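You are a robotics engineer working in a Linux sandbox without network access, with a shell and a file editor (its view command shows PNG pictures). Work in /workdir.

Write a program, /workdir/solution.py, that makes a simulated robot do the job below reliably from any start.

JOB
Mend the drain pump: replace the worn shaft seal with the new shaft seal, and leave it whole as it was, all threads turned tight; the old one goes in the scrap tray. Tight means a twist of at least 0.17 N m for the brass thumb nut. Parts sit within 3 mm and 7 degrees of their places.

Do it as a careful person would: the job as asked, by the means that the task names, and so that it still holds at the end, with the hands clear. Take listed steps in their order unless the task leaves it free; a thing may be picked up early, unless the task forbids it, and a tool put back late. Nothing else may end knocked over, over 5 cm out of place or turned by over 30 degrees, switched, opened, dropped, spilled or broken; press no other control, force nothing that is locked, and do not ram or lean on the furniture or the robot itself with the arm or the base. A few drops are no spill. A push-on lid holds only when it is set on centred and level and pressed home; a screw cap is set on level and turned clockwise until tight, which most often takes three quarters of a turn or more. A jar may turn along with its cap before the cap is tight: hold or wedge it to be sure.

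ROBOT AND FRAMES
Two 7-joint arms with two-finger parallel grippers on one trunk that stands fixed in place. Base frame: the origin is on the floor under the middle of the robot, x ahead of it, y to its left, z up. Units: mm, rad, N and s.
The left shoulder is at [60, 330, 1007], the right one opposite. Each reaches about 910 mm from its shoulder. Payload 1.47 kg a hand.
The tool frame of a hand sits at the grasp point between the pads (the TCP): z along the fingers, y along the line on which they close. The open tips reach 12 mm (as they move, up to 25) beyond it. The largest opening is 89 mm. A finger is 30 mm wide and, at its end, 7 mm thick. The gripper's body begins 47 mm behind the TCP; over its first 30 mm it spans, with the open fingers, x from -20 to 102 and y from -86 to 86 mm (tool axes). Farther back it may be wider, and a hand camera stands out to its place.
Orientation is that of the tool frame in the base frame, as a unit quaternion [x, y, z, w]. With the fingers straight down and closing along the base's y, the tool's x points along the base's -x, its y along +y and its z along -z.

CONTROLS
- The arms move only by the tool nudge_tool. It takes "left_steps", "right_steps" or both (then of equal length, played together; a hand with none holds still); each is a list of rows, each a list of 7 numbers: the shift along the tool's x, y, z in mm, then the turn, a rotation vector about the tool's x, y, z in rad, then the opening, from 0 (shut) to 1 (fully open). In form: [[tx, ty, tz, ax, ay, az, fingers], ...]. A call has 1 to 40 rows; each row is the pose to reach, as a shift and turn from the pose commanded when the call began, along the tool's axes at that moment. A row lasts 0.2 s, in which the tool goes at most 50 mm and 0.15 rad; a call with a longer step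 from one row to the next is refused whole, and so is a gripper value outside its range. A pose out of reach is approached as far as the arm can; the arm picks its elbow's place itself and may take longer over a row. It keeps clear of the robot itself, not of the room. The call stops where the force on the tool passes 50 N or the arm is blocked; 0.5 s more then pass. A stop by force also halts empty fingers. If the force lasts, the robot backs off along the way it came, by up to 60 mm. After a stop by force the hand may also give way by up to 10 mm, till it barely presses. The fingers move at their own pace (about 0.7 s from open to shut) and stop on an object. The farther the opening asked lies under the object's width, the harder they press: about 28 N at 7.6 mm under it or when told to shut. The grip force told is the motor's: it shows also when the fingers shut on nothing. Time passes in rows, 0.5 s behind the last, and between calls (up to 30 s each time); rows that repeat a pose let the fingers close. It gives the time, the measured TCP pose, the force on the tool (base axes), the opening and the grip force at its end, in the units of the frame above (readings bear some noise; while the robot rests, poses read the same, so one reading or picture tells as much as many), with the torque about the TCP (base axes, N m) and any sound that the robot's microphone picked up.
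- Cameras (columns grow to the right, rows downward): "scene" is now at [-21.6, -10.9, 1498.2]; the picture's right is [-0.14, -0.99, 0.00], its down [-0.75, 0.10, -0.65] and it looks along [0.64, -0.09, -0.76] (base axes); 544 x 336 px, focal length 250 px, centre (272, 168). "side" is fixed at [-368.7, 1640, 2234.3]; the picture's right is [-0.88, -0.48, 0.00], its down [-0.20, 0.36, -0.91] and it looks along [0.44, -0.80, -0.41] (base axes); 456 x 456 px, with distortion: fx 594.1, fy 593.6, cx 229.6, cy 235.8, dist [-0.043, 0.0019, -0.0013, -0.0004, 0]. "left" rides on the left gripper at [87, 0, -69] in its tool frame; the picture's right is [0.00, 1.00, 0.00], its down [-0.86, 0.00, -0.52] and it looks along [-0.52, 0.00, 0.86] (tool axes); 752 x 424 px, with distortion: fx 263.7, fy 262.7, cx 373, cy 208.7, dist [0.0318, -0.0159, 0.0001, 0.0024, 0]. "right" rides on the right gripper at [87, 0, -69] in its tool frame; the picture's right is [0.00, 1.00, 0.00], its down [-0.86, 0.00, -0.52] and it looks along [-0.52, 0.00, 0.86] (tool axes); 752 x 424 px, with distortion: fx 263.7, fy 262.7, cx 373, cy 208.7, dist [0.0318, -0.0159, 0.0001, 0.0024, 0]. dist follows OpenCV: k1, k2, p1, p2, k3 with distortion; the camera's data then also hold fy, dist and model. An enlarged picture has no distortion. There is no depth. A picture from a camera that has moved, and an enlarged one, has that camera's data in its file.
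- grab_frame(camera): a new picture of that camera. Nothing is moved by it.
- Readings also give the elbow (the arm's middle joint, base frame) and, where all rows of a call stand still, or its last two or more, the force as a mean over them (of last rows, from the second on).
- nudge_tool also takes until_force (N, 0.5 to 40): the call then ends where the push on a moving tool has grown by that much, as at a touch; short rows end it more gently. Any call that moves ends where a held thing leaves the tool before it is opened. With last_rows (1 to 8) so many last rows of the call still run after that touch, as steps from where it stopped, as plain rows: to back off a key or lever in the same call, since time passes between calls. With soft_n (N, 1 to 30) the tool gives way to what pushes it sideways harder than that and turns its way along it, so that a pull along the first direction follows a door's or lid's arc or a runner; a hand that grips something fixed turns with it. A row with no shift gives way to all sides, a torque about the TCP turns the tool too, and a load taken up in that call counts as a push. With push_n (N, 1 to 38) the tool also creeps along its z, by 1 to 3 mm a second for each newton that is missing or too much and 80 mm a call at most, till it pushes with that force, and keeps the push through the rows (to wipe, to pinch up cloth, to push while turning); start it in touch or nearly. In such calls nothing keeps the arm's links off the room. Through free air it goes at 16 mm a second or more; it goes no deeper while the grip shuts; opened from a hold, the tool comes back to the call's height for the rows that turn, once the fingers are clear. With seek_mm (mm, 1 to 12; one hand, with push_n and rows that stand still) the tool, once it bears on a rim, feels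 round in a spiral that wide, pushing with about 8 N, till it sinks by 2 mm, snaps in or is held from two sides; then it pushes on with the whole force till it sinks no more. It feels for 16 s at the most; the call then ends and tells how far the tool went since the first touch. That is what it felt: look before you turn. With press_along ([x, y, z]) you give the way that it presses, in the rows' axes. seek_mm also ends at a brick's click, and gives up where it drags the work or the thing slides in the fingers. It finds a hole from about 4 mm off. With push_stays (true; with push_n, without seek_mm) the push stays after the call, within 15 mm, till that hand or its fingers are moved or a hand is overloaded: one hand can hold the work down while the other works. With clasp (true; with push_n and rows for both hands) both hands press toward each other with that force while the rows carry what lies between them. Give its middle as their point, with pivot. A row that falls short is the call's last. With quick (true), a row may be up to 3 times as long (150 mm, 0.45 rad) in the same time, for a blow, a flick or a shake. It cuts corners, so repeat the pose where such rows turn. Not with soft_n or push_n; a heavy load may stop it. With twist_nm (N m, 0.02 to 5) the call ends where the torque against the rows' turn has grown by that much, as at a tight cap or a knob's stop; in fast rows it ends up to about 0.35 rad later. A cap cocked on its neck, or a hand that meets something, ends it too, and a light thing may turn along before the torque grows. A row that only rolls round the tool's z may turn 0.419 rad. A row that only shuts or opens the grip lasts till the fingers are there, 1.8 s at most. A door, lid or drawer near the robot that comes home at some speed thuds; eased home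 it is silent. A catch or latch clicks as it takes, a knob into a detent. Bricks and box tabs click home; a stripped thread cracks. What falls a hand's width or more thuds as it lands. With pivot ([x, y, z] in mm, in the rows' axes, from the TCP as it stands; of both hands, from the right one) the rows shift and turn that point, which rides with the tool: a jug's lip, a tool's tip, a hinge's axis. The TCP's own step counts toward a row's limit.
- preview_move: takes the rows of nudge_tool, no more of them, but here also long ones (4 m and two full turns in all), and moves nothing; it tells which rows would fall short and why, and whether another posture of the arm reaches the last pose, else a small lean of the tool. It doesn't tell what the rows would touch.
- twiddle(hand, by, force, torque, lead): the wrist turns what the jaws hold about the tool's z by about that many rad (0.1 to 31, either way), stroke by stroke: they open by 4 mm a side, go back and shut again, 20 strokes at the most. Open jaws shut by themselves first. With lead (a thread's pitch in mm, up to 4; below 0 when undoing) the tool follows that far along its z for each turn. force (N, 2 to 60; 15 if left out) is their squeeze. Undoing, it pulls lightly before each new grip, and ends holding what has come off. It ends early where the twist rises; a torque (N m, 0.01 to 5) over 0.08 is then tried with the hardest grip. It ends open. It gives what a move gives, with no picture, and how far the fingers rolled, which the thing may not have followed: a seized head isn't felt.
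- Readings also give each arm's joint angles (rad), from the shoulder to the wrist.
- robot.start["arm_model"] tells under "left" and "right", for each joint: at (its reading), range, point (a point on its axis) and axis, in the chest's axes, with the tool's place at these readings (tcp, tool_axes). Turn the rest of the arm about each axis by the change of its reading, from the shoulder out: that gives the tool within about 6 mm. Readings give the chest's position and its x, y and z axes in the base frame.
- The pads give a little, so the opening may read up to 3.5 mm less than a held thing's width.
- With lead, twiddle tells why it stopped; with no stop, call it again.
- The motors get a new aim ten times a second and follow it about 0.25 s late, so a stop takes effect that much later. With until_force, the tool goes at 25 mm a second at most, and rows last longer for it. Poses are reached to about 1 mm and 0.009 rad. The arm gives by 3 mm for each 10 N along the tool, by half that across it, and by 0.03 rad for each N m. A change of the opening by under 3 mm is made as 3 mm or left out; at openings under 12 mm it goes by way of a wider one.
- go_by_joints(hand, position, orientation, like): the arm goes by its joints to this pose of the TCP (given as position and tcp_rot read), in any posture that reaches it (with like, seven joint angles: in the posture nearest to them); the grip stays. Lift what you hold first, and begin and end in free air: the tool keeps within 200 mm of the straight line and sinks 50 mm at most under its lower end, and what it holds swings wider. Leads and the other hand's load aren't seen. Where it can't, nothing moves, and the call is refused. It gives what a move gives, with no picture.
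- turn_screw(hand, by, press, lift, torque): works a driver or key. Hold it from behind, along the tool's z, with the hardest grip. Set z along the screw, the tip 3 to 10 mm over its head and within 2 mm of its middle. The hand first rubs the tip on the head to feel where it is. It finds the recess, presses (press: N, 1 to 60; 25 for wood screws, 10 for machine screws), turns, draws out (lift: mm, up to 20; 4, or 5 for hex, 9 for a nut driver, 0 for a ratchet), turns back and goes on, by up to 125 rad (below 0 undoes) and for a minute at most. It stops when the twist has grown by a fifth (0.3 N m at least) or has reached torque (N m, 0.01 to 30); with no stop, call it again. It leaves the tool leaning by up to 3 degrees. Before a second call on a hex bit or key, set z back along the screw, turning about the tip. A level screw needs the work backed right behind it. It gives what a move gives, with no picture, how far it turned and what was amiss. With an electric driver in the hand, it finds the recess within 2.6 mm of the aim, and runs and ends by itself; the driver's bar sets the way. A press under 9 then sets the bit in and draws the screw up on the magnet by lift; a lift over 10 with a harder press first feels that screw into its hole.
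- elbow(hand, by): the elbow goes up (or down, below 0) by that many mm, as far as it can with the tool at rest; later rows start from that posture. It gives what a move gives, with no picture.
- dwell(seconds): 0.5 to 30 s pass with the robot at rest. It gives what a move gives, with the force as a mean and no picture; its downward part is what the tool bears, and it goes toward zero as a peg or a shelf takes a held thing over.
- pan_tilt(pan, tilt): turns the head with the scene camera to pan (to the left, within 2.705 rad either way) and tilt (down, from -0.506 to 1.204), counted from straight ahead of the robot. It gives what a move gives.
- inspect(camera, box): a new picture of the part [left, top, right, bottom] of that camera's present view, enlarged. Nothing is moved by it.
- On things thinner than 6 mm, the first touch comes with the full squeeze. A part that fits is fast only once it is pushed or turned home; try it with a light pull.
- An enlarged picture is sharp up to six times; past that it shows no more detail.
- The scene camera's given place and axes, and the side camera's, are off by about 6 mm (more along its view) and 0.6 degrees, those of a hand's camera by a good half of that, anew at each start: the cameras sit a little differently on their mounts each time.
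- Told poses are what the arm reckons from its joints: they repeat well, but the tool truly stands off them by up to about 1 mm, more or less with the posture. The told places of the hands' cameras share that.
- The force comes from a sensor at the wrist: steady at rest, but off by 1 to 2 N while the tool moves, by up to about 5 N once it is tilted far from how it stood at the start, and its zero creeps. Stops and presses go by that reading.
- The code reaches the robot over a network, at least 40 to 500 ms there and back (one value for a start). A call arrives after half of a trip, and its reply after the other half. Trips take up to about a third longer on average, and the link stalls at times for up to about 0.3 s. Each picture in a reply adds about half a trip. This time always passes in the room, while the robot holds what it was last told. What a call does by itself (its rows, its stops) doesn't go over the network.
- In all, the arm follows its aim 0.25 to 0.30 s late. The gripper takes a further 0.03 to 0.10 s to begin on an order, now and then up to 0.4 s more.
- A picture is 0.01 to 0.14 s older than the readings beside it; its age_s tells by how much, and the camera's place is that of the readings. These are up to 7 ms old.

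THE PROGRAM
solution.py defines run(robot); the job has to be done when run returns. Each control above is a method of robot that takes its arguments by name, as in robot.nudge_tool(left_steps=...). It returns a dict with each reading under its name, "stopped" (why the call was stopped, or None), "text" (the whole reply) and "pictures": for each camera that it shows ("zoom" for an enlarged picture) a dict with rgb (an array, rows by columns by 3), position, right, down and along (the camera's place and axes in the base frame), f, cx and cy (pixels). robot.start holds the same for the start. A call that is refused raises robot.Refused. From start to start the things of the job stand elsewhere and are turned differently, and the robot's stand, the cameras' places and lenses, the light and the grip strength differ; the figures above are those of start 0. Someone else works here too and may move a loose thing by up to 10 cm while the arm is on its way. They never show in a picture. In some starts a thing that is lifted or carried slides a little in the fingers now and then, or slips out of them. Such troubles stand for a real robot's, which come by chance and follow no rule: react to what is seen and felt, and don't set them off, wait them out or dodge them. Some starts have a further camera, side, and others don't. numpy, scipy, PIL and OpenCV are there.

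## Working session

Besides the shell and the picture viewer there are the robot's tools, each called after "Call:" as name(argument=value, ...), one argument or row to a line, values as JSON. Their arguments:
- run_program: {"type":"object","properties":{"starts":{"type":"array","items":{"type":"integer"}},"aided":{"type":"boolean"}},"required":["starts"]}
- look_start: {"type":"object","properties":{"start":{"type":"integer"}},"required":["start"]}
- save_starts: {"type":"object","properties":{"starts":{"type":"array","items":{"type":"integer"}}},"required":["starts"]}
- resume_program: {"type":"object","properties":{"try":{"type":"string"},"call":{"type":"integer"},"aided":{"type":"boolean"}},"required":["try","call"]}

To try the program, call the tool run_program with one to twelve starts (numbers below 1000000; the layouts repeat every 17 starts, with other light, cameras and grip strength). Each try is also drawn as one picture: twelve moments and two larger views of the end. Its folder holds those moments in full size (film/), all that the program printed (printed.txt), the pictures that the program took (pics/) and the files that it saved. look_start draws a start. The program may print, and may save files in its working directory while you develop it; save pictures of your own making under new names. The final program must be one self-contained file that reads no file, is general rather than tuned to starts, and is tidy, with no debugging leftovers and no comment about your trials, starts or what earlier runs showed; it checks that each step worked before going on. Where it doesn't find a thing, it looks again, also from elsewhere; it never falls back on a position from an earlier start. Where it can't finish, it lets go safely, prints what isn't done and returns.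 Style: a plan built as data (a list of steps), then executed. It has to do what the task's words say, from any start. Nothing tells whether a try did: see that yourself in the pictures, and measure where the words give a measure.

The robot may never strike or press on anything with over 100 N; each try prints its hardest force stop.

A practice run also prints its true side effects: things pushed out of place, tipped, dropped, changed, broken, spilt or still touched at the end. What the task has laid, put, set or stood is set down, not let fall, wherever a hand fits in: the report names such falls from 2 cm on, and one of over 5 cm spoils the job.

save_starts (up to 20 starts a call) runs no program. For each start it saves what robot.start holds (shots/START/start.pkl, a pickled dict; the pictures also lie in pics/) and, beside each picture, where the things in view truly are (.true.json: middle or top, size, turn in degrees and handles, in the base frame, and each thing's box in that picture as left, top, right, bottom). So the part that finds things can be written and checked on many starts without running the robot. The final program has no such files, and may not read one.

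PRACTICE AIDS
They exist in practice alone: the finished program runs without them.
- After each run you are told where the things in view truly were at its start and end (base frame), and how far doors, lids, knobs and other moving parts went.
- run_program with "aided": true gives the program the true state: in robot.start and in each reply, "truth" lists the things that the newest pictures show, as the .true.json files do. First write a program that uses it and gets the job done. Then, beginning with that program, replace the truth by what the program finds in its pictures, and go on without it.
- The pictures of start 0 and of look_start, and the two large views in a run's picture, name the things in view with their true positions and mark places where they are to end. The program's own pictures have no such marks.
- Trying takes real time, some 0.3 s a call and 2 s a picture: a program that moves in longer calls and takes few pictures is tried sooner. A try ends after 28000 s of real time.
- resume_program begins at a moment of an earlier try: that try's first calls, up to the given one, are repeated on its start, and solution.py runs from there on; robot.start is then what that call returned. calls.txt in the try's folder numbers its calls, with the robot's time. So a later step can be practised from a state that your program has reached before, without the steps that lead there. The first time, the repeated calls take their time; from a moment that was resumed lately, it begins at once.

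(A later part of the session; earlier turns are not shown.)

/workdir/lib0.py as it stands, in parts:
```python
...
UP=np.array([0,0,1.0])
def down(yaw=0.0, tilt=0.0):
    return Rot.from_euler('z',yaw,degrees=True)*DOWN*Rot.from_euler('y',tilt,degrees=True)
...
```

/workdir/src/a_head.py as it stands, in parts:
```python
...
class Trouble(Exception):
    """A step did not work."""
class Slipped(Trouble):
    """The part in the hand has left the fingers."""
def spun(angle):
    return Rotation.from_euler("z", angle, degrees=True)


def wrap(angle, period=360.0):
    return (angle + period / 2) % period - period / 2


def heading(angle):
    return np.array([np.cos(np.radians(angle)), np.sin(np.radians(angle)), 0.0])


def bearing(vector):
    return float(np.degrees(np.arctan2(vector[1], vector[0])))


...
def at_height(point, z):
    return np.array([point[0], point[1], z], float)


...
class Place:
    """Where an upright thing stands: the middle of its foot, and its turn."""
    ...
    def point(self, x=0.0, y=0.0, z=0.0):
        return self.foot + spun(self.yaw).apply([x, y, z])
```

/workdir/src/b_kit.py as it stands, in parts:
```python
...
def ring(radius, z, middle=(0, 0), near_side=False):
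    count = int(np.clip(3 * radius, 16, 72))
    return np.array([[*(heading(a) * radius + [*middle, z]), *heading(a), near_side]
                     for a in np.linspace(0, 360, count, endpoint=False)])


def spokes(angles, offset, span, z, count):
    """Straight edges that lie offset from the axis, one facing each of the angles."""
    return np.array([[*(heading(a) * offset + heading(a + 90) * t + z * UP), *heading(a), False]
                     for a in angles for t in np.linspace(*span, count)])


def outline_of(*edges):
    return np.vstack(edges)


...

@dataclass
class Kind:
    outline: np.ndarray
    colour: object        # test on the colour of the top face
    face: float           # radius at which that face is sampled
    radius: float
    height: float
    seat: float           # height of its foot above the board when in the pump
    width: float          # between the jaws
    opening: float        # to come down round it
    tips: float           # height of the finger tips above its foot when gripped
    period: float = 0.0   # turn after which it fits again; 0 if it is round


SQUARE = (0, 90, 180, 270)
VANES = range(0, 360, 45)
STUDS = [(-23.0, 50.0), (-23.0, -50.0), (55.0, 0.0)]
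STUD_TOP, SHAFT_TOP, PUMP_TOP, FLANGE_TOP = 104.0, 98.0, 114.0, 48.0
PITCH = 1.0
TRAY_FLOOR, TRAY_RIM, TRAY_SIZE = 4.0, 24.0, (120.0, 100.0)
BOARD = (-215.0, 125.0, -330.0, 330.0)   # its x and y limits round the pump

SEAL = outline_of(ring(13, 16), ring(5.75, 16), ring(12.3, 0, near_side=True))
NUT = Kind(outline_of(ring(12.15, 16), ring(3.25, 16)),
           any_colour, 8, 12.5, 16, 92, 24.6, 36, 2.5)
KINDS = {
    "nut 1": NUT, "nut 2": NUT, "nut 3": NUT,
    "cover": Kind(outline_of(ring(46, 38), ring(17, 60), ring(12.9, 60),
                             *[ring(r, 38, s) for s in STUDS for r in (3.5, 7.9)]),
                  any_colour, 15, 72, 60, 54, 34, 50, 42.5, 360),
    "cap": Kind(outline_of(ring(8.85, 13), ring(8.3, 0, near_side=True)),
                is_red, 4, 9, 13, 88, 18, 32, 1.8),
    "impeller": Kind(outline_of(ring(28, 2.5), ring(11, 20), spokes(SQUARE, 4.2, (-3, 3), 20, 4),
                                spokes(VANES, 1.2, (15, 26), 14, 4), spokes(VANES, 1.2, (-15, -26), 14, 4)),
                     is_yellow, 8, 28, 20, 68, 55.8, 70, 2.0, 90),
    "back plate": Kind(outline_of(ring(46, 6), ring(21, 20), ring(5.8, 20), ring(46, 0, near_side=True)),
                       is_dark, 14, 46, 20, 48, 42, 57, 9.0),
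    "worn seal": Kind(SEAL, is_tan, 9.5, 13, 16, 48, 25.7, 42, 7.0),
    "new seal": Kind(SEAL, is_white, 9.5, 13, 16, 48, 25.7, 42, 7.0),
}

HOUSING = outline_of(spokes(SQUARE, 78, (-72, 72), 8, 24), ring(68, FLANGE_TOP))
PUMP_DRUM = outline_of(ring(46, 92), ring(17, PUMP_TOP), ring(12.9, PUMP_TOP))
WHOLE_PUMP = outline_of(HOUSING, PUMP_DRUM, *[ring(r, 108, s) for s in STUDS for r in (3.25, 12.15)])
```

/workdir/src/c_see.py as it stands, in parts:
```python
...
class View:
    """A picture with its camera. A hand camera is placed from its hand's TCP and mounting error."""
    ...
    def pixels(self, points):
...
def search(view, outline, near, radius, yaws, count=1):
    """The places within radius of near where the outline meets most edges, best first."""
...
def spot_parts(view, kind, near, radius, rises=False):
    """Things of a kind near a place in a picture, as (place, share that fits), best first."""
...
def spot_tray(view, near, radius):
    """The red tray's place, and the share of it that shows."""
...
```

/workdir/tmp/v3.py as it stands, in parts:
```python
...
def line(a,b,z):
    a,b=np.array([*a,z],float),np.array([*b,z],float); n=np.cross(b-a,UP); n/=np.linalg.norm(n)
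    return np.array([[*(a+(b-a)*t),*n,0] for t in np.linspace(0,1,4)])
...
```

```bash
cd /workdir && cat > src/d_arm.py <<'EOF'

# ---------------------------------------------------------------- one arm

DOWN = Rotation.from_quat([0, 1, 0, 0])
FULL_OPENING = 88.8
POSTURES = {"left": [0.65, -0.35, -0.25, 2.0, -0.1, 1.45, 0.0],
            "right": [1.0, -0.4, -0.35, 2.0, -0.1, 1.5, 0.0]}
WRIST_BEHIND, WRIST_ASIDE, ARM_LENGTH = 247.0, 76.0, 648.8
ROLL_LIMIT = 163.0
STIFFNESS = 1.5   # N per mm that the aim lies past a contact


def facing(yaw, tilt=0.0):
    """Fingers down. The camera is on the far side at yaw 180; tilt swings the fingers toward it."""
    return spun(yaw) * DOWN * Rotation.from_euler("y", tilt, degrees=True)


def tip_length(opening):
    return float(np.interp(opening, [0, 10, 25, 40, 60, 89], [24.3, 25, 25, 23.9, 21.2, 12.2]))


def hand_shape(opening):
    """Points on the underside of the gripper, in its tool frame."""
    half, tip = opening / 2, tip_length(opening)
    finger = [(half, tip), (half + 8, tip), (half + 15, tip - 15), (half + 24, -10), (half + 40, -35)]
    points = [(x, s * y, z) for x in (-15, 0, 15) for s in (-1, 1) for y, z in finger]
    for z, back in ((-47, -20), (-77, -48)):
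        points += [(x, y, z) for x in np.linspace(back, 104, 7) for y in np.linspace(-half - 42, half + 42, 7)]
    return np.array(points, float)


class Arm:
    """Moves one hand. Rows count from the commanded pose, so that pose (the aim) is tracked here."""

    def __init__(self, robot, side, latest):
        self.robot, self.side, self.latest = robot, side, latest
        self.shoulder = np.add(latest["chest position"], robot.start["arm_model"][side]["point"][0])
        self.mount = np.zeros(6)
        self.jaws = min(self.width, FULL_OPENING)
        self.load = None
        self.tare = np.zeros(3)
        self.heard = []
        self.resync()

    def reading(self, name):
        return self.latest[f"{self.side}_{name}"]

    @property
    def position(self):
        return np.array(self.reading("position"), float)

    @property
    def rotation(self):
        return Rotation.from_quat(self.reading("tcp_rot"))

    @property
    def width(self):
        return self.reading("grip_width")

    @property
    def force(self):
        return np.array(self.latest.get(f"{self.side}_mean force", self.reading("contact_force")), float)

    @property
    def roll(self):
        """The wrist's angle from the middle of its range, anticlockwise from above."""
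        return np.degrees(self.reading("joint angles")[6]) * (1 if self.side == "left" else -1)

    @property
    def yaw(self):
        return bearing(self.aim_rotation.apply([0, 1, 0])) - 90

    @property
    def tilt(self):
        return float(np.degrees(np.arcsin(self.aim_rotation.apply(UP) @ heading(self.yaw + 180))))

    def outward(self, point):
        """The yaw that puts the camera on the side away from the shoulder."""
        return bearing(point - self.shoulder) + 180

    def spare_reach(self, position, rotation):
        along = rotation.apply(UP)
        wrist = position - WRIST_BEHIND * along - self.shoulder
        return ARM_LENGTH - np.hypot(wrist @ along, np.linalg.norm(np.cross(wrist, along)) - WRIST_ASIDE)

    def resync(self):
        self.aim, self.aim_rotation, self.doubt = self.position, self.rotation, 0.15

    def call(self, control, **arguments):
        reply = getattr(self.robot, control)(**arguments)
        if f"{self.side}_position" in reply:
            self.latest.clear()
            self.latest.update(reply)
        self.heard += [line for line in reply["text"].splitlines() if line.startswith("heard")]
        return reply

    def send(self, rows, **options):
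        """Plays rows of (shift, turn, opening); gives why they were stopped, if they were."""
        steps = [[*map(float, shift), *map(float, turn), min(1.0, float(jaws) / FULL_OPENING)]
                 for shift, turn, jaws in rows]
        stopped = self.call("nudge_tool", **{f"{self.side}_steps": steps}, **options)["stopped"]
        shift, turn, self.jaws = rows[-1]
        path = self.aim_rotation.apply(shift)
        if not stopped:
            self.aim, self.aim_rotation = self.aim + path, self.aim_rotation * Rotation.from_rotvec(turn)
        elif "row's line" in stopped and path.any():
            self.aim = self.aim + path * ((self.position - self.aim) @ path) / (path @ path)
        else:
            self.resync()
        if self.load and self.jaws < self.load.kind.width and self.width < self.load.kind.width - 6:
            name, self.load = self.load.name, None
            raise Slipped(f"the {name} slipped out of the fingers")
        return stopped

    def shift(self, by, step=40.0, still=1, **options):
        """A straight move without turning."""
        count = max(1, int(np.ceil(np.linalg.norm(by) / step)))
        by = self.aim_rotation.inv().apply(by)
        rows = [(by * min(i / count, 1), np.zeros(3), self.jaws) for i in range(1, count + still + 1)]
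        return self.send(rows, **options)

    def set_jaws(self, opening):
        self.send([(np.zeros(3), np.zeros(3), opening)] * 3)

    def swing_rows(self, angle, axis, jaws, rise=0.0, step=23.0):
        """Rows that turn the hand about an upright axis, or roll it if axis is None."""
        back = self.aim_rotation.inv()
        upright = -UP if axis is None else back.apply(UP)
        lever = np.zeros(3) if axis is None else at_height(self.aim - axis, 0)
        count = max(1, int(np.ceil(abs(angle) / step)))
        return [(back.apply(spun(a).apply(lever) - lever) + rise * upright, np.radians(a) * upright, jaws)
                for a in np.linspace(0, angle, count + 1)[1:]]

    def travel(self, position, yaw=None, tilt=None, jaws=None):
        """Goes straight through free air to a pose, and checks that it got there."""
        tilt = self.tilt if tilt is None else tilt
        jaws = self.jaws if jaws is None else jaws
        keep_roll = yaw is None
        yaw = self.yaw if keep_roll else yaw
        for _ in range(4):
            turn = wrap(yaw - self.yaw)
            if not keep_roll:
                roll_now = self.roll + wrap(self.yaw - self.outward(self.aim) - self.roll)
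                roll_then = wrap(yaw - self.outward(position))
                turn += 360 * round((roll_then - roll_now - turn) / 360)
            if abs(turn) > 90 and abs(self.tilt) < 1:
                self.send(self.swing_rows(turn - np.sign(turn) * 45, None, self.jaws))
                turn = wrap(yaw - self.yaw)
            self.glide(position, turn, tilt, jaws)
            miss, twist = self.position - self.aim, self.rotation * self.aim_rotation.inv()
            if np.linalg.norm(self.position - position) < 1.7 and twist.magnitude() < 0.025:
                gain = self.doubt / (self.doubt + 0.12)
                self.aim = self.aim + gain * miss
                self.aim_rotation = Rotation.from_rotvec(gain * twist.as_rotvec()) * self.aim_rotation
                self.doubt *= 1 - gain
                return
            self.resync()
        raise Trouble(f"the {self.side} hand cannot get to {np.round(position)}")

    def glide(self, position, turn, tilt, jaws):
        start, yaw, lean = self.aim, self.yaw, self.tilt
        length = np.linalg.norm(position - start)
        count = int(np.ceil(max(1, length / 40, np.hypot(turn, tilt - lean) / 7.5)))
        poses = [(start + s * (position - start), facing(yaw + s * turn, lean + s * (tilt - lean)))
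                 for s in np.linspace(0, 1, count + 1)[1:]]
        poses.append(poses[-1])
        self.doubt += 0.004 + (0.002 * length) ** 2
        for first in range(0, len(poses), 22):
            back = self.aim_rotation.inv()
            stopped = self.send([(back.apply(p - self.aim), (back * r).as_rotvec(), jaws)
                                 for p, r in poses[first:first + 22]])
            if stopped:
                raise Trouble(f"the {self.side} hand was stopped on its way: {stopped}")

    def zero_force(self):
        self.shift(np.zeros(3), still=2)
        self.tare = self.force

    def bear(self, way, limit, force):
        """Pushes down (way -1) or pulls up (+1), giving way sideways, until the TCP
        passes the height limit or meets the force. Tells whether it met the force."""
        for _ in range(45):
            felt = self.force - self.tare
            missing = force + way * felt[2]
            if missing < 1:
                return True
            if way * (self.position[2] - limit) >= 0:
                return False
            aside = np.clip(0.35 * felt[:2], -1.5, 1.5)
            self.shift(np.array([*aside, way * np.clip(missing / STIFFNESS, 1, 4.5)]), still=2)
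        raise Trouble(f"the {self.side} hand makes no headway")

    def feel_down(self, limit, force):
        """Sinks gently to a touch, then bears on with a force. Tells whether it met that force."""
        depth = self.aim[2] - limit
        if depth > 0 and self.shift(-depth * UP, step=max(2.5, depth / 38), still=0, until_force=3):
            self.shift(-1.5 * UP, still=2)
        return self.bear(-1, limit + 1, force)

    def relax(self):
        """Takes the load off the hand where it stands."""
        self.shift(self.position - self.aim, step=10, still=2)

    def grab(self):
        picture = self.call("grab_frame", camera=self.side)["pictures"][self.side]
        return View(picture, self.position, self.mount)

    def zoom(self, foot, radius, height):
        """An enlarged picture of an upright cylinder of space."""
        wide = self.grab()
        rows, columns = wide.rgb.shape[:2]
        u, v = wide.pixels(foot + outline_of(ring(radius, 0), ring(min(radius, 72), height))[:, :3])
        top = np.clip(min(v.min(), v.mean() - 60), 0, rows - 120)
        left = np.clip(min(u.min(), u.mean() - 60), 0, columns - 120)
        box = [left, top, np.clip(u.max(), left + 120, columns), np.clip(v.max(), top + 120, rows)]
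        picture = self.call("inspect", camera=self.side, box=[int(edge) for edge in box])["pictures"]["zoom"]
        return View({**picture, "rgb": cv2.GaussianBlur(picture["rgb"], (0, 0), 0.7)}, self.position, self.mount)

EOF
python3 -c "
import pickle
st=pickle.load(open('shots/0/start.pkl','rb')); print([k for k in st][19:]); print(st['pictures']['left']['rgb'].dtype, st['pictures']['left']['rgb'].flags['C_CONTIGUOUS'])
import json,glob,numpy as np
for s in range(17):
    th={t['name']:t for f in glob.glob(f'shots/{s}/pics/*.true.json') for t in json.load(open(f))['things'] if 'centre' in t}
    P=np.array(th['back plate']['centre'][:2]) if 'back plate' in th else np.array(th['pump motor']['centre'][:2]); g=lambda n:(th[n]['centre'][:2],th[n]['yaw']) if n in th else None
    print(s,P,round(np.hypot(*(P-[60,330]))),g('new shaft seal'),g('scrap tray'))
"; grep -h "row's line" -m1 runs/013_start0/printed.txt | tail -c 200; grep -h "stopped in row" -m1 runs/012_start10/printed.txt | tail -c 200
```

```text
['chest position', 'chest axes', 'head pan, tilt', 'pictures', 'arm_model']
uint8 True
0 [665.  30.] 675 ([709.0, -82.0], -113.0) ([519.0, -139.0], -40.0)
1 [715. 130.] 685 ([612.0, 18.0], 170.0) ([760.0, -115.0], -90.0)
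2 [665. -20.] 699 ([577.0, -270.0], -101.0) None
3 [615. 180.] 575 ([471.0, 67.0], 169.0) ([597.0, -23.0], 10.0)
4 [615. 130.] 590 ([456.0, -100.0], -143.0) ([591.0, -61.0], 125.0)
5 [665. 130.] 637 ([475.0, -71.0], -133.0) ([646.0, -65.0], -74.0)
6 [615. -20.] 656 ([430.0, -271.0], -57.0) ([555.0, -178.0], -90.0)
7 [715. 130.] 685 ([546.0, -116.0], -10.0) ([667.0, -80.0], -103.0)
8 [665. 130.] 637 ([557.0, -3.0], 0.0) ([605.0, -106.0], -166.0)
9 [715.  80.] 701 ([571.0, 19.0], 105.0) ([710.0, -113.0], 63.0)
10 [665. 130.] 637 ([538.0, 88.0], 118.0) ([509.0, -137.0], -65.0)
11 [665. 180.] 623 ([606.0, 23.0], 91.0) ([710.0, -65.0], -90.0)
12 [665.  30.] 675 ([545.0, -184.0], 42.0) ([710.0, -215.0], -90.0)
13 [715. 130.] 685 ([728.0, 6.0], -95.0) ([625.0, -92.0], -96.0)
14 [615. 180.] 575 ([487.0, 159.0], -143.0) ([499.0, -89.0], 27.0)
15 [715.  80.] 701 ([599.0, -188.0], 72.0) ([704.0, -113.0], 83.0)
16 [665.  80.] 655 ([497.0, -136.0], -12.0) ([636.0, -118.0], -145.0)
bout the tool's z of: [3.84, -2.094] | stopped in row 9 (left hand): the force on the tool changed by as much as was asked; the commanded pose now lies on the row's line, as far along as the tool got
8.7] e [  -0.1   -0.2 -180. ] F [0.  0.  0.5] T [0.01 0.03 0.  ] w 28.0 ff 0.1 j7 -0.066 stopped in row 5 (left hand): the force on the tool changed by as much as was asked; the commanded pose now li
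```

```bash
cd /workdir && python3 - <<'EOF'
s=open('src/b_kit.py').read()
old=s[s.index('@dataclass\nclass Kind'):s.index('HOUSING =')]
new='''@dataclass
class Kind:
    outline: np.ndarray
    colour: object        # test on the colour of the top face
    face: float           # radius at which that face is sampled
    radius: float
    height: float
    seat: float           # height of its foot above the board when in the pump
    mouth: float          # the same where it is caught if offered off-centre
    width: float          # between the jaws
    opening: float        # to come down round it
    tips: float           # height of the finger tips above its foot when gripped
    period: float = 0.0   # turn after which it fits again; 0 if it is round
    straddle: float = 0.0  # a push fit is pressed home by the finger tips at this opening


SQUARE = (0, 90, 180, 270)
VANES = range(0, 360, 45)
STUDS = {"left nut": (-23.0, 50.0), "right nut": (-23.0, -50.0), "far nut": (55.0, 0.0)}
FLANGE_TOP, STUD_TOP, PUMP_TOP = 48.0, 104.0, 114.0
PITCH = 1.0
TRAY_FLOOR, TRAY_RIM, TRAY_SIZE = 4.0, 24.0, (120.0, 100.0)
BOARD = (-215.0, 125.0, -330.0, 330.0)   # its x and y limits round the pump

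SEAL = outline_of(ring(13, 16), ring(5.75, 16), ring(12.3, 0, near_side=True))
NUT = Kind(outline_of(ring(12.15, 16), ring(3.25, 16)), any_colour, face=8, radius=12.5, height=16,
           seat=92, mouth=STUD_TOP, width=24.6, opening=34, tips=2.5)
KINDS = {
    **dict.fromkeys(STUDS, NUT),
    "cover": Kind(outline_of(ring(46, 38), ring(17, 60), ring(12.9, 60),
                             *[ring(r, 38, stud) for stud in STUDS.values() for r in (3.5, 7.9)]),
                  any_colour, face=15, radius=70, height=60,
                  seat=54, mouth=STUD_TOP, width=34, opening=50, tips=42.5, period=360),
    "cap": Kind(outline_of(ring(8.85, 13), ring(8.3, 0, near_side=True)), is_red, face=4, radius=9, height=13,
                seat=88, mouth=98, width=18, opening=32, tips=1.8, straddle=6),
    "impeller": Kind(outline_of(ring(28, 2.5), ring(11, 20), spokes(SQUARE, 4.2, (-3, 3), 20, 4),
                                spokes(VANES, 1.2, (15, 26), 14, 4), spokes(VANES, 1.2, (-15, -26), 14, 4)),
                     is_yellow, face=8, radius=28, height=20,
                     seat=68, mouth=97.8, width=55.8, opening=70, tips=2, period=90, straddle=12),
    "back plate": Kind(outline_of(ring(46, 6), ring(21, 20), ring(5.8, 20), ring(46, 0, near_side=True)),
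                       is_dark, face=14, radius=46, height=20, seat=48, mouth=79, width=42, opening=57, tips=9),
    **{name: Kind(SEAL, colour, face=9.5, radius=13, height=16,
                  seat=48, mouth=98, width=25.7, opening=42, tips=7, straddle=16)
       for name, colour in (("worn seal", is_tan), ("new seal", is_white))},
}

'''
s=s.replace(old,new).replace("*[ring(r, 108, s) for s in STUDS for r in (3.25, 12.15)])","*[ring(r, 108, stud) for stud in STUDS.values() for r in (3.25, 12.15)])")
s=s.rstrip('\n')+'''

# Upright discs (x, y, radius, top) that the hands have to keep off.
PUMP_BULK = ([(0, 0, 68, 56), (0, 0, 48, 94), (0, 0, 18, PUMP_TOP), (-60, -22, 16, 90)]
             + [(*stud, 13, 108) for stud in STUDS.values()]
             + [(x, y, 14, 8) for x in range(-66, 67, 22) for y in range(-66, 67, 22)])
TRAY_BULK = ([(x, y, 5, TRAY_RIM) for x in range(-55, 56, 10) for y in (-47, 47)]
             + [(x, y, 5, TRAY_RIM) for x in (-57, 57) for y in range(-40, 41, 10)])

'''
open('src/b_kit.py','w').write(s)
s=open('src/d_arm.py').read()
s=s.replace('''        if self.load and self.jaws < self.load.kind.width and self.width < self.load.kind.width - 6:
''','''        if self.load and (self.width < self.load.kind.width - 6 or "left the tool" in (stopped or "")):
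''')
s=s.replace('''                for a in np.linspace(0, angle, count + 1)[1:]]

    def travel''','''                for a in np.linspace(0, angle, count + 1)[0 if rise else 1:]]

    def travel''')
s=s.replace('''def hand_shape(''','''def tips_at(point, yaw, tilt, opening):
    """The TCP that puts the finger tips over a point, their lowest corner at its height."""
    corner = 15 * abs(np.sin(np.radians(tilt)))
    return point + corner * UP - facing(yaw, tilt).apply([0, 0, tip_length(opening)])


def hand_shape(''')
s=s.replace('''class Arm:''','''@dataclass
class Load:
    """A part in a hand: its foot in the tool frame, and its turn from the hand's yaw."""
    name: str
    kind: Kind
    foot: np.ndarray
    yaw: float


class Arm:''')
open('src/d_arm.py','w').write(s)
EOF
cat > src/e_job.py <<'EOF'

# ---------------------------------------------------------------- the job

BENCH_HEIGHTS = range(695, 790, 15)
FIRST_LOOKS = [(640, 60), (640, 220), (620, -100), (500, 60)]
SWEEP = [(-20, -170), (-140, -190), (-140, -20), (-20, 170), (-140, 190),
         (10, -310), (-150, -330), (10, 310), (-150, 330), (60, 0)]
HAND_OVER = (-150, 10)
PARKING = {"left nut": (-175, 135), "right nut": (-175, 195), "far nut": (-175, 255), "cover": (30, 245),
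           "cap": (-25, 135), "impeller": (-95, 272), "back plate": (-100, 170),
           "worn seal": HAND_OVER, "new seal": HAND_OVER}
TILTS = (0, 5, 10, 15, 20, 25)
# Tilt of the hand and half of its stroke on a nut: the farther off the nut, the shorter the stroke.
STROKES = [(0, ROLL_LIMIT), (10, 65), (12, 58), (15, 50), (15, 42), (20, 42), (20, 32), (25, 28)]
SEATED_TWIST, FULL_TWIST, PROOF_TWISTS = 0.15, 0.33, (0.24, 0.19)


class Job:
    def __init__(self, robot):
        latest = dict(robot.start)
        self.robot = robot
        self.left, self.right = Arm(robot, "left", latest), Arm(robot, "right", latest)
        self.pump = self.tray = None
        self.fitted = set(KINDS) - {"new seal"}
        self.loose = {}        # where parts stand on the board
        self.last_held = {}    # where a hand last was with each part
        self.pinned = False    # whether the right hand holds the pump down

    @property
    def board(self):
        return self.pump.foot[2]

    @property
    def home_yaw(self):
        return self.pump.yaw + 180

    def seat_of(self, name):
        return Place(self.pump.point(*STUDS.get(name, (0, 0)), KINDS[name].seat), self.pump.yaw)

    # ---- getting about

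    def clear_height(self, kind=None):
        """The TCP's height at which the hand, holding a kind of part, passes over the pump."""
        top = STUD_TOP if kind is KINDS["cover"] else PUMP_TOP
        return self.board + top + 37 + (kind.tips if kind else 0)

    def rise(self, arm):
        if self.pump is None:
            return
        height = self.clear_height(arm.load and arm.load.kind)
        if arm.position[2] < height - 3:
            arm.travel(self.within_reach(arm, at_height(arm.aim, height), arm.aim_rotation, 1))

    @staticmethod
    def within_reach(arm, position, rotation, margin=10):
        while arm.spare_reach(position, rotation) < margin and gap(position, arm.shoulder) > 300:
            position = position + 2 * heading(arm.outward(position))
        return position

    @staticmethod
    def resting_place(arm):
        return arm.shoulder + [370, 60 * np.sign(arm.shoulder[1]), 30]

    def rest(self, arm):
        place = self.resting_place(arm)
        if np.linalg.norm(arm.position - place) > 20:
            self.rise(arm)
            arm.travel(place, arm.outward(place), 0)

    def hover(self, arm, position, yaw, tilt, jaws=None):
        """Gets the other arm out of the way and goes over the top to above a position."""
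        self.rise(arm)
        if arm is self.right:
            self.unpin()
            self.rest(self.left)
        elif not self.pinned:
            self.rest(self.right)
        height = self.clear_height(arm.load and arm.load.kind) if self.pump else 0
        arm.travel(at_height(position, max(position[2], height)), yaw, tilt, jaws)

    def bulk(self, without=None):
        """All that stands on the board, as rows of x, y, radius and top."""
        things = [(self.pump, PUMP_BULK)] + ([(self.tray, TRAY_BULK)] if self.tray else [])
        for name, place in self.loose.items():
            if name != without:
                things.append((place, [(0, 0, KINDS[name].radius, KINDS[name].height)]))
        return np.array([[*place.point(x, y)[:2], radius, self.board + top]
                         for place, discs in things for x, y, radius, top in discs])

    def room(self, arm, kind, foot, yaw, tilt, bulk):
        """How far the hand keeps off other things when it is round a part; below 0 if out of reach."""
        rotation = facing(yaw, tilt)
        tcp = tips_at(foot + kind.tips * UP, yaw, tilt, kind.width)
        if min(arm.spare_reach(p, rotation) for p in (tcp, at_height(tcp, self.clear_height(kind)))) < 8:
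            return -1.0
        points = (tcp + rotation.apply(hand_shape(kind.opening)))[:, None]
        beside = np.linalg.norm(points[..., :2] - bulk[:, :2], axis=2) - bulk[:, 2]
        return float(np.maximum(beside, points[..., 2] - bulk[:, 3]).min())

    def stance(self, arm, name, place, least_tilt=0, most_tilt=25):
        """The best yaw and tilt to take or leave a part with, or None."""
        kind, bulk = KINDS[name], self.bulk(name)
        usual = place.yaw + 180 if kind.period else self.home_yaw if arm is self.left else arm.outward(place.foot)
        turns = range(-180, 180, 90 if kind.period == 90 else 15)
        options = []
        for tilt in [t for t in {least_tilt, *TILTS} if least_tilt <= t <= max(most_tilt, least_tilt)]:
            for turn in turns:
                if abs(wrap(usual + turn - arm.outward(place.foot))) < 135:
                    room = self.room(arm, kind, place.foot, usual + turn, tilt, bulk)
                    if room > 2:
                        options.append((abs(turn) / 30 + tilt / 4 + max(0, 12 - room), usual + turn, tilt))
        return min(options)[1:] if options else None

    def free_spot(self, arm, name, yaw):
        """The free place on the board nearest to where a part is meant to wait."""
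        kind, bulk = KINDS[name], self.bulk(name)
        x0, x1, y0, y1 = np.add(BOARD, np.array([1, -1, 1, -1]) * (kind.radius + 12))
        steps = np.arange(-300, 301, 10)
        users = (self.left, self.right) if PARKING[name] == HAND_OVER else (self.left,)
        for dx, dy in sorted(((dx, dy) for dx in steps for dy in steps), key=lambda d: np.hypot(*d)):
            x, y = PARKING[name][0] + dx, PARKING[name][1] + dy
            if not (x0 <= x <= x1 and y0 <= y <= y1):
                continue
            spot = Place(self.pump.point(x, y), self.pump.yaw)
            free = np.min(np.linalg.norm(bulk[:, :2] - spot.foot[:2], axis=1) - bulk[:, 2]) - kind.radius
            if (free > 20 and not self.in_tray(spot.foot)
                    and self.room(arm, kind, spot.foot, yaw, arm.tilt, bulk) > 6
                    and all(self.stance(user, name, spot, 0, 0 if user is self.left else 10) for user in users)):
                return spot.foot
        raise Trouble(f"there is no room for the {name}")

    def in_tray(self, point):
        return self.tray is not None and all(
            np.abs(spun(-self.tray.yaw).apply(point - self.tray.foot)[:2]) < np.array(TRAY_SIZE) / 2 - 8)

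    # ---- looking

    def look_over(self, arm, middle):
        """A wide picture from high above a point of the board."""
        yaw = arm.outward(middle)
        position = self.within_reach(arm, middle + 100 * heading(yaw) + 235 * UP, facing(yaw, 25))
        self.hover(arm, position, yaw, 25, 0)
        return arm.grab()

    def look_at(self, arm, foot, radius, height, jaws=None):
        """An enlarged picture from just above a thing."""
        yaw = self.home_yaw if arm is self.left else arm.outward(foot)
        back = np.clip(80 - radius, 15, 55) * heading(yaw)
        position = at_height(foot + back, max(self.clear_height(), foot[2] + height + 70))
        tilt = 0 if arm.spare_reach(position, facing(yaw)) > 5 else 15
        self.hover(arm, self.within_reach(arm, position, facing(yaw, tilt), 5), yaw, tilt, jaws)
        return arm.zoom(foot, radius + 18, height)

    def sweep(self, first=None):
        """Wide pictures of the whole board, beginning round a point; gives (picture, its middle)."""
        middles = [self.pump.point(x, y) for x, y in SWEEP]
        if first is not None:
            middles = [at_height(first, self.board)] + sorted(middles, key=lambda m: gap(m, first))
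        for middle in middles:
            arm = self.right if middle[1] < self.pump.foot[1] - 60 else self.left
            yield self.look_over(self.right if self.right.load else self.left if self.left.load else arm,
                                 middle), middle

    def locate_pump(self):
        """Measures the pump anew: it is not fixed to the board."""
        view = self.look_at(self.left, self.pump.foot, 95, PUMP_TOP, FULL_OPENING)
        outline = WHOLE_PUMP if self.fitted >= {"cover", *STUDS} else HOUSING
        for radius, turns in ((12, np.arange(-6, 7, 2)), (130, np.arange(-44, 45, 4))):
            guess = search(view, HOUSING, self.pump.foot, radius, self.pump.yaw + turns)[0]
            place, share = fit(view, outline, guess, turns=True)
            if share > 0.3:
                moved, self.pump = gap(place.foot, self.pump.foot), place
                return self.locate_pump() if moved > 12 else None
            if radius == 12:
                self.unpin()
                view = self.look_over(self.left, self.pump.foot)
        raise Trouble("the pump is not to be seen")

    def locate_tray(self):
        for view, middle in self.sweep(self.tray and self.tray.foot):
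            place, share = spot_tray(view, middle, 260)
            if share > 0.85:
                self.tray = place
                return view
        raise Trouble("the scrap tray is not to be seen")

    def sightings(self, name, first=None):
        """Rough places, not taken by other parts, where wide pictures show a part."""
        for view, middle in self.sweep(first):
            for place, share in spot_parts(view, KINDS[name], Place(middle, self.pump.yaw), 170):
                taken = [other.foot for key, other in self.loose.items() if key != name]
                if share > 0.42 and gap(place.foot, self.pump.foot) > 75 and all(
                        gap(place.foot, foot) > 15 for foot in taken):
                    yield place

    def find(self, name, arm=None):
        """Where exactly a loose part stands; searches the board if it is not where it was left."""
        kind = KINDS[name]

        def confirm(guess):
            viewer = arm or self.left
            if gap(guess.foot, viewer.shoulder) > 790:
                viewer = self.right if viewer is self.left else self.left
            view = self.look_at(viewer, guess.foot, kind.radius, kind.height, kind.opening)
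            return [place for place, share in spot_parts(view, kind, guess, 14) if share > 0.45]

        expected = self.loose.pop(name, None)
        found = confirm(expected) if expected else []
        if not found:
            first = expected.foot if expected else self.last_held.get(name)
            found = next(filter(None, map(confirm, self.sightings(name, first))), None)
        if not found:
            raise Trouble(f"the {name} is not to be seen")
        self.loose[name] = found[0]
        return found[0]

    def sits_true(self, arm):
        """Whether the part still sits in the fingers as it was taken."""
        kind = arm.load.kind
        place = Place(arm.position + arm.rotation.apply(arm.load.foot), arm.yaw + arm.load.yaw)
        view = arm.zoom(place.foot, kind.radius + 8, kind.height)
        seen, share = fit(view, kind.outline, place, turns=kind.period > 0)
        return share > 0.2 and gap(seen.foot, place.foot) < 1.8 and abs(seen.yaw - place.yaw) < 2

EOF
```

```text
(no output)
```

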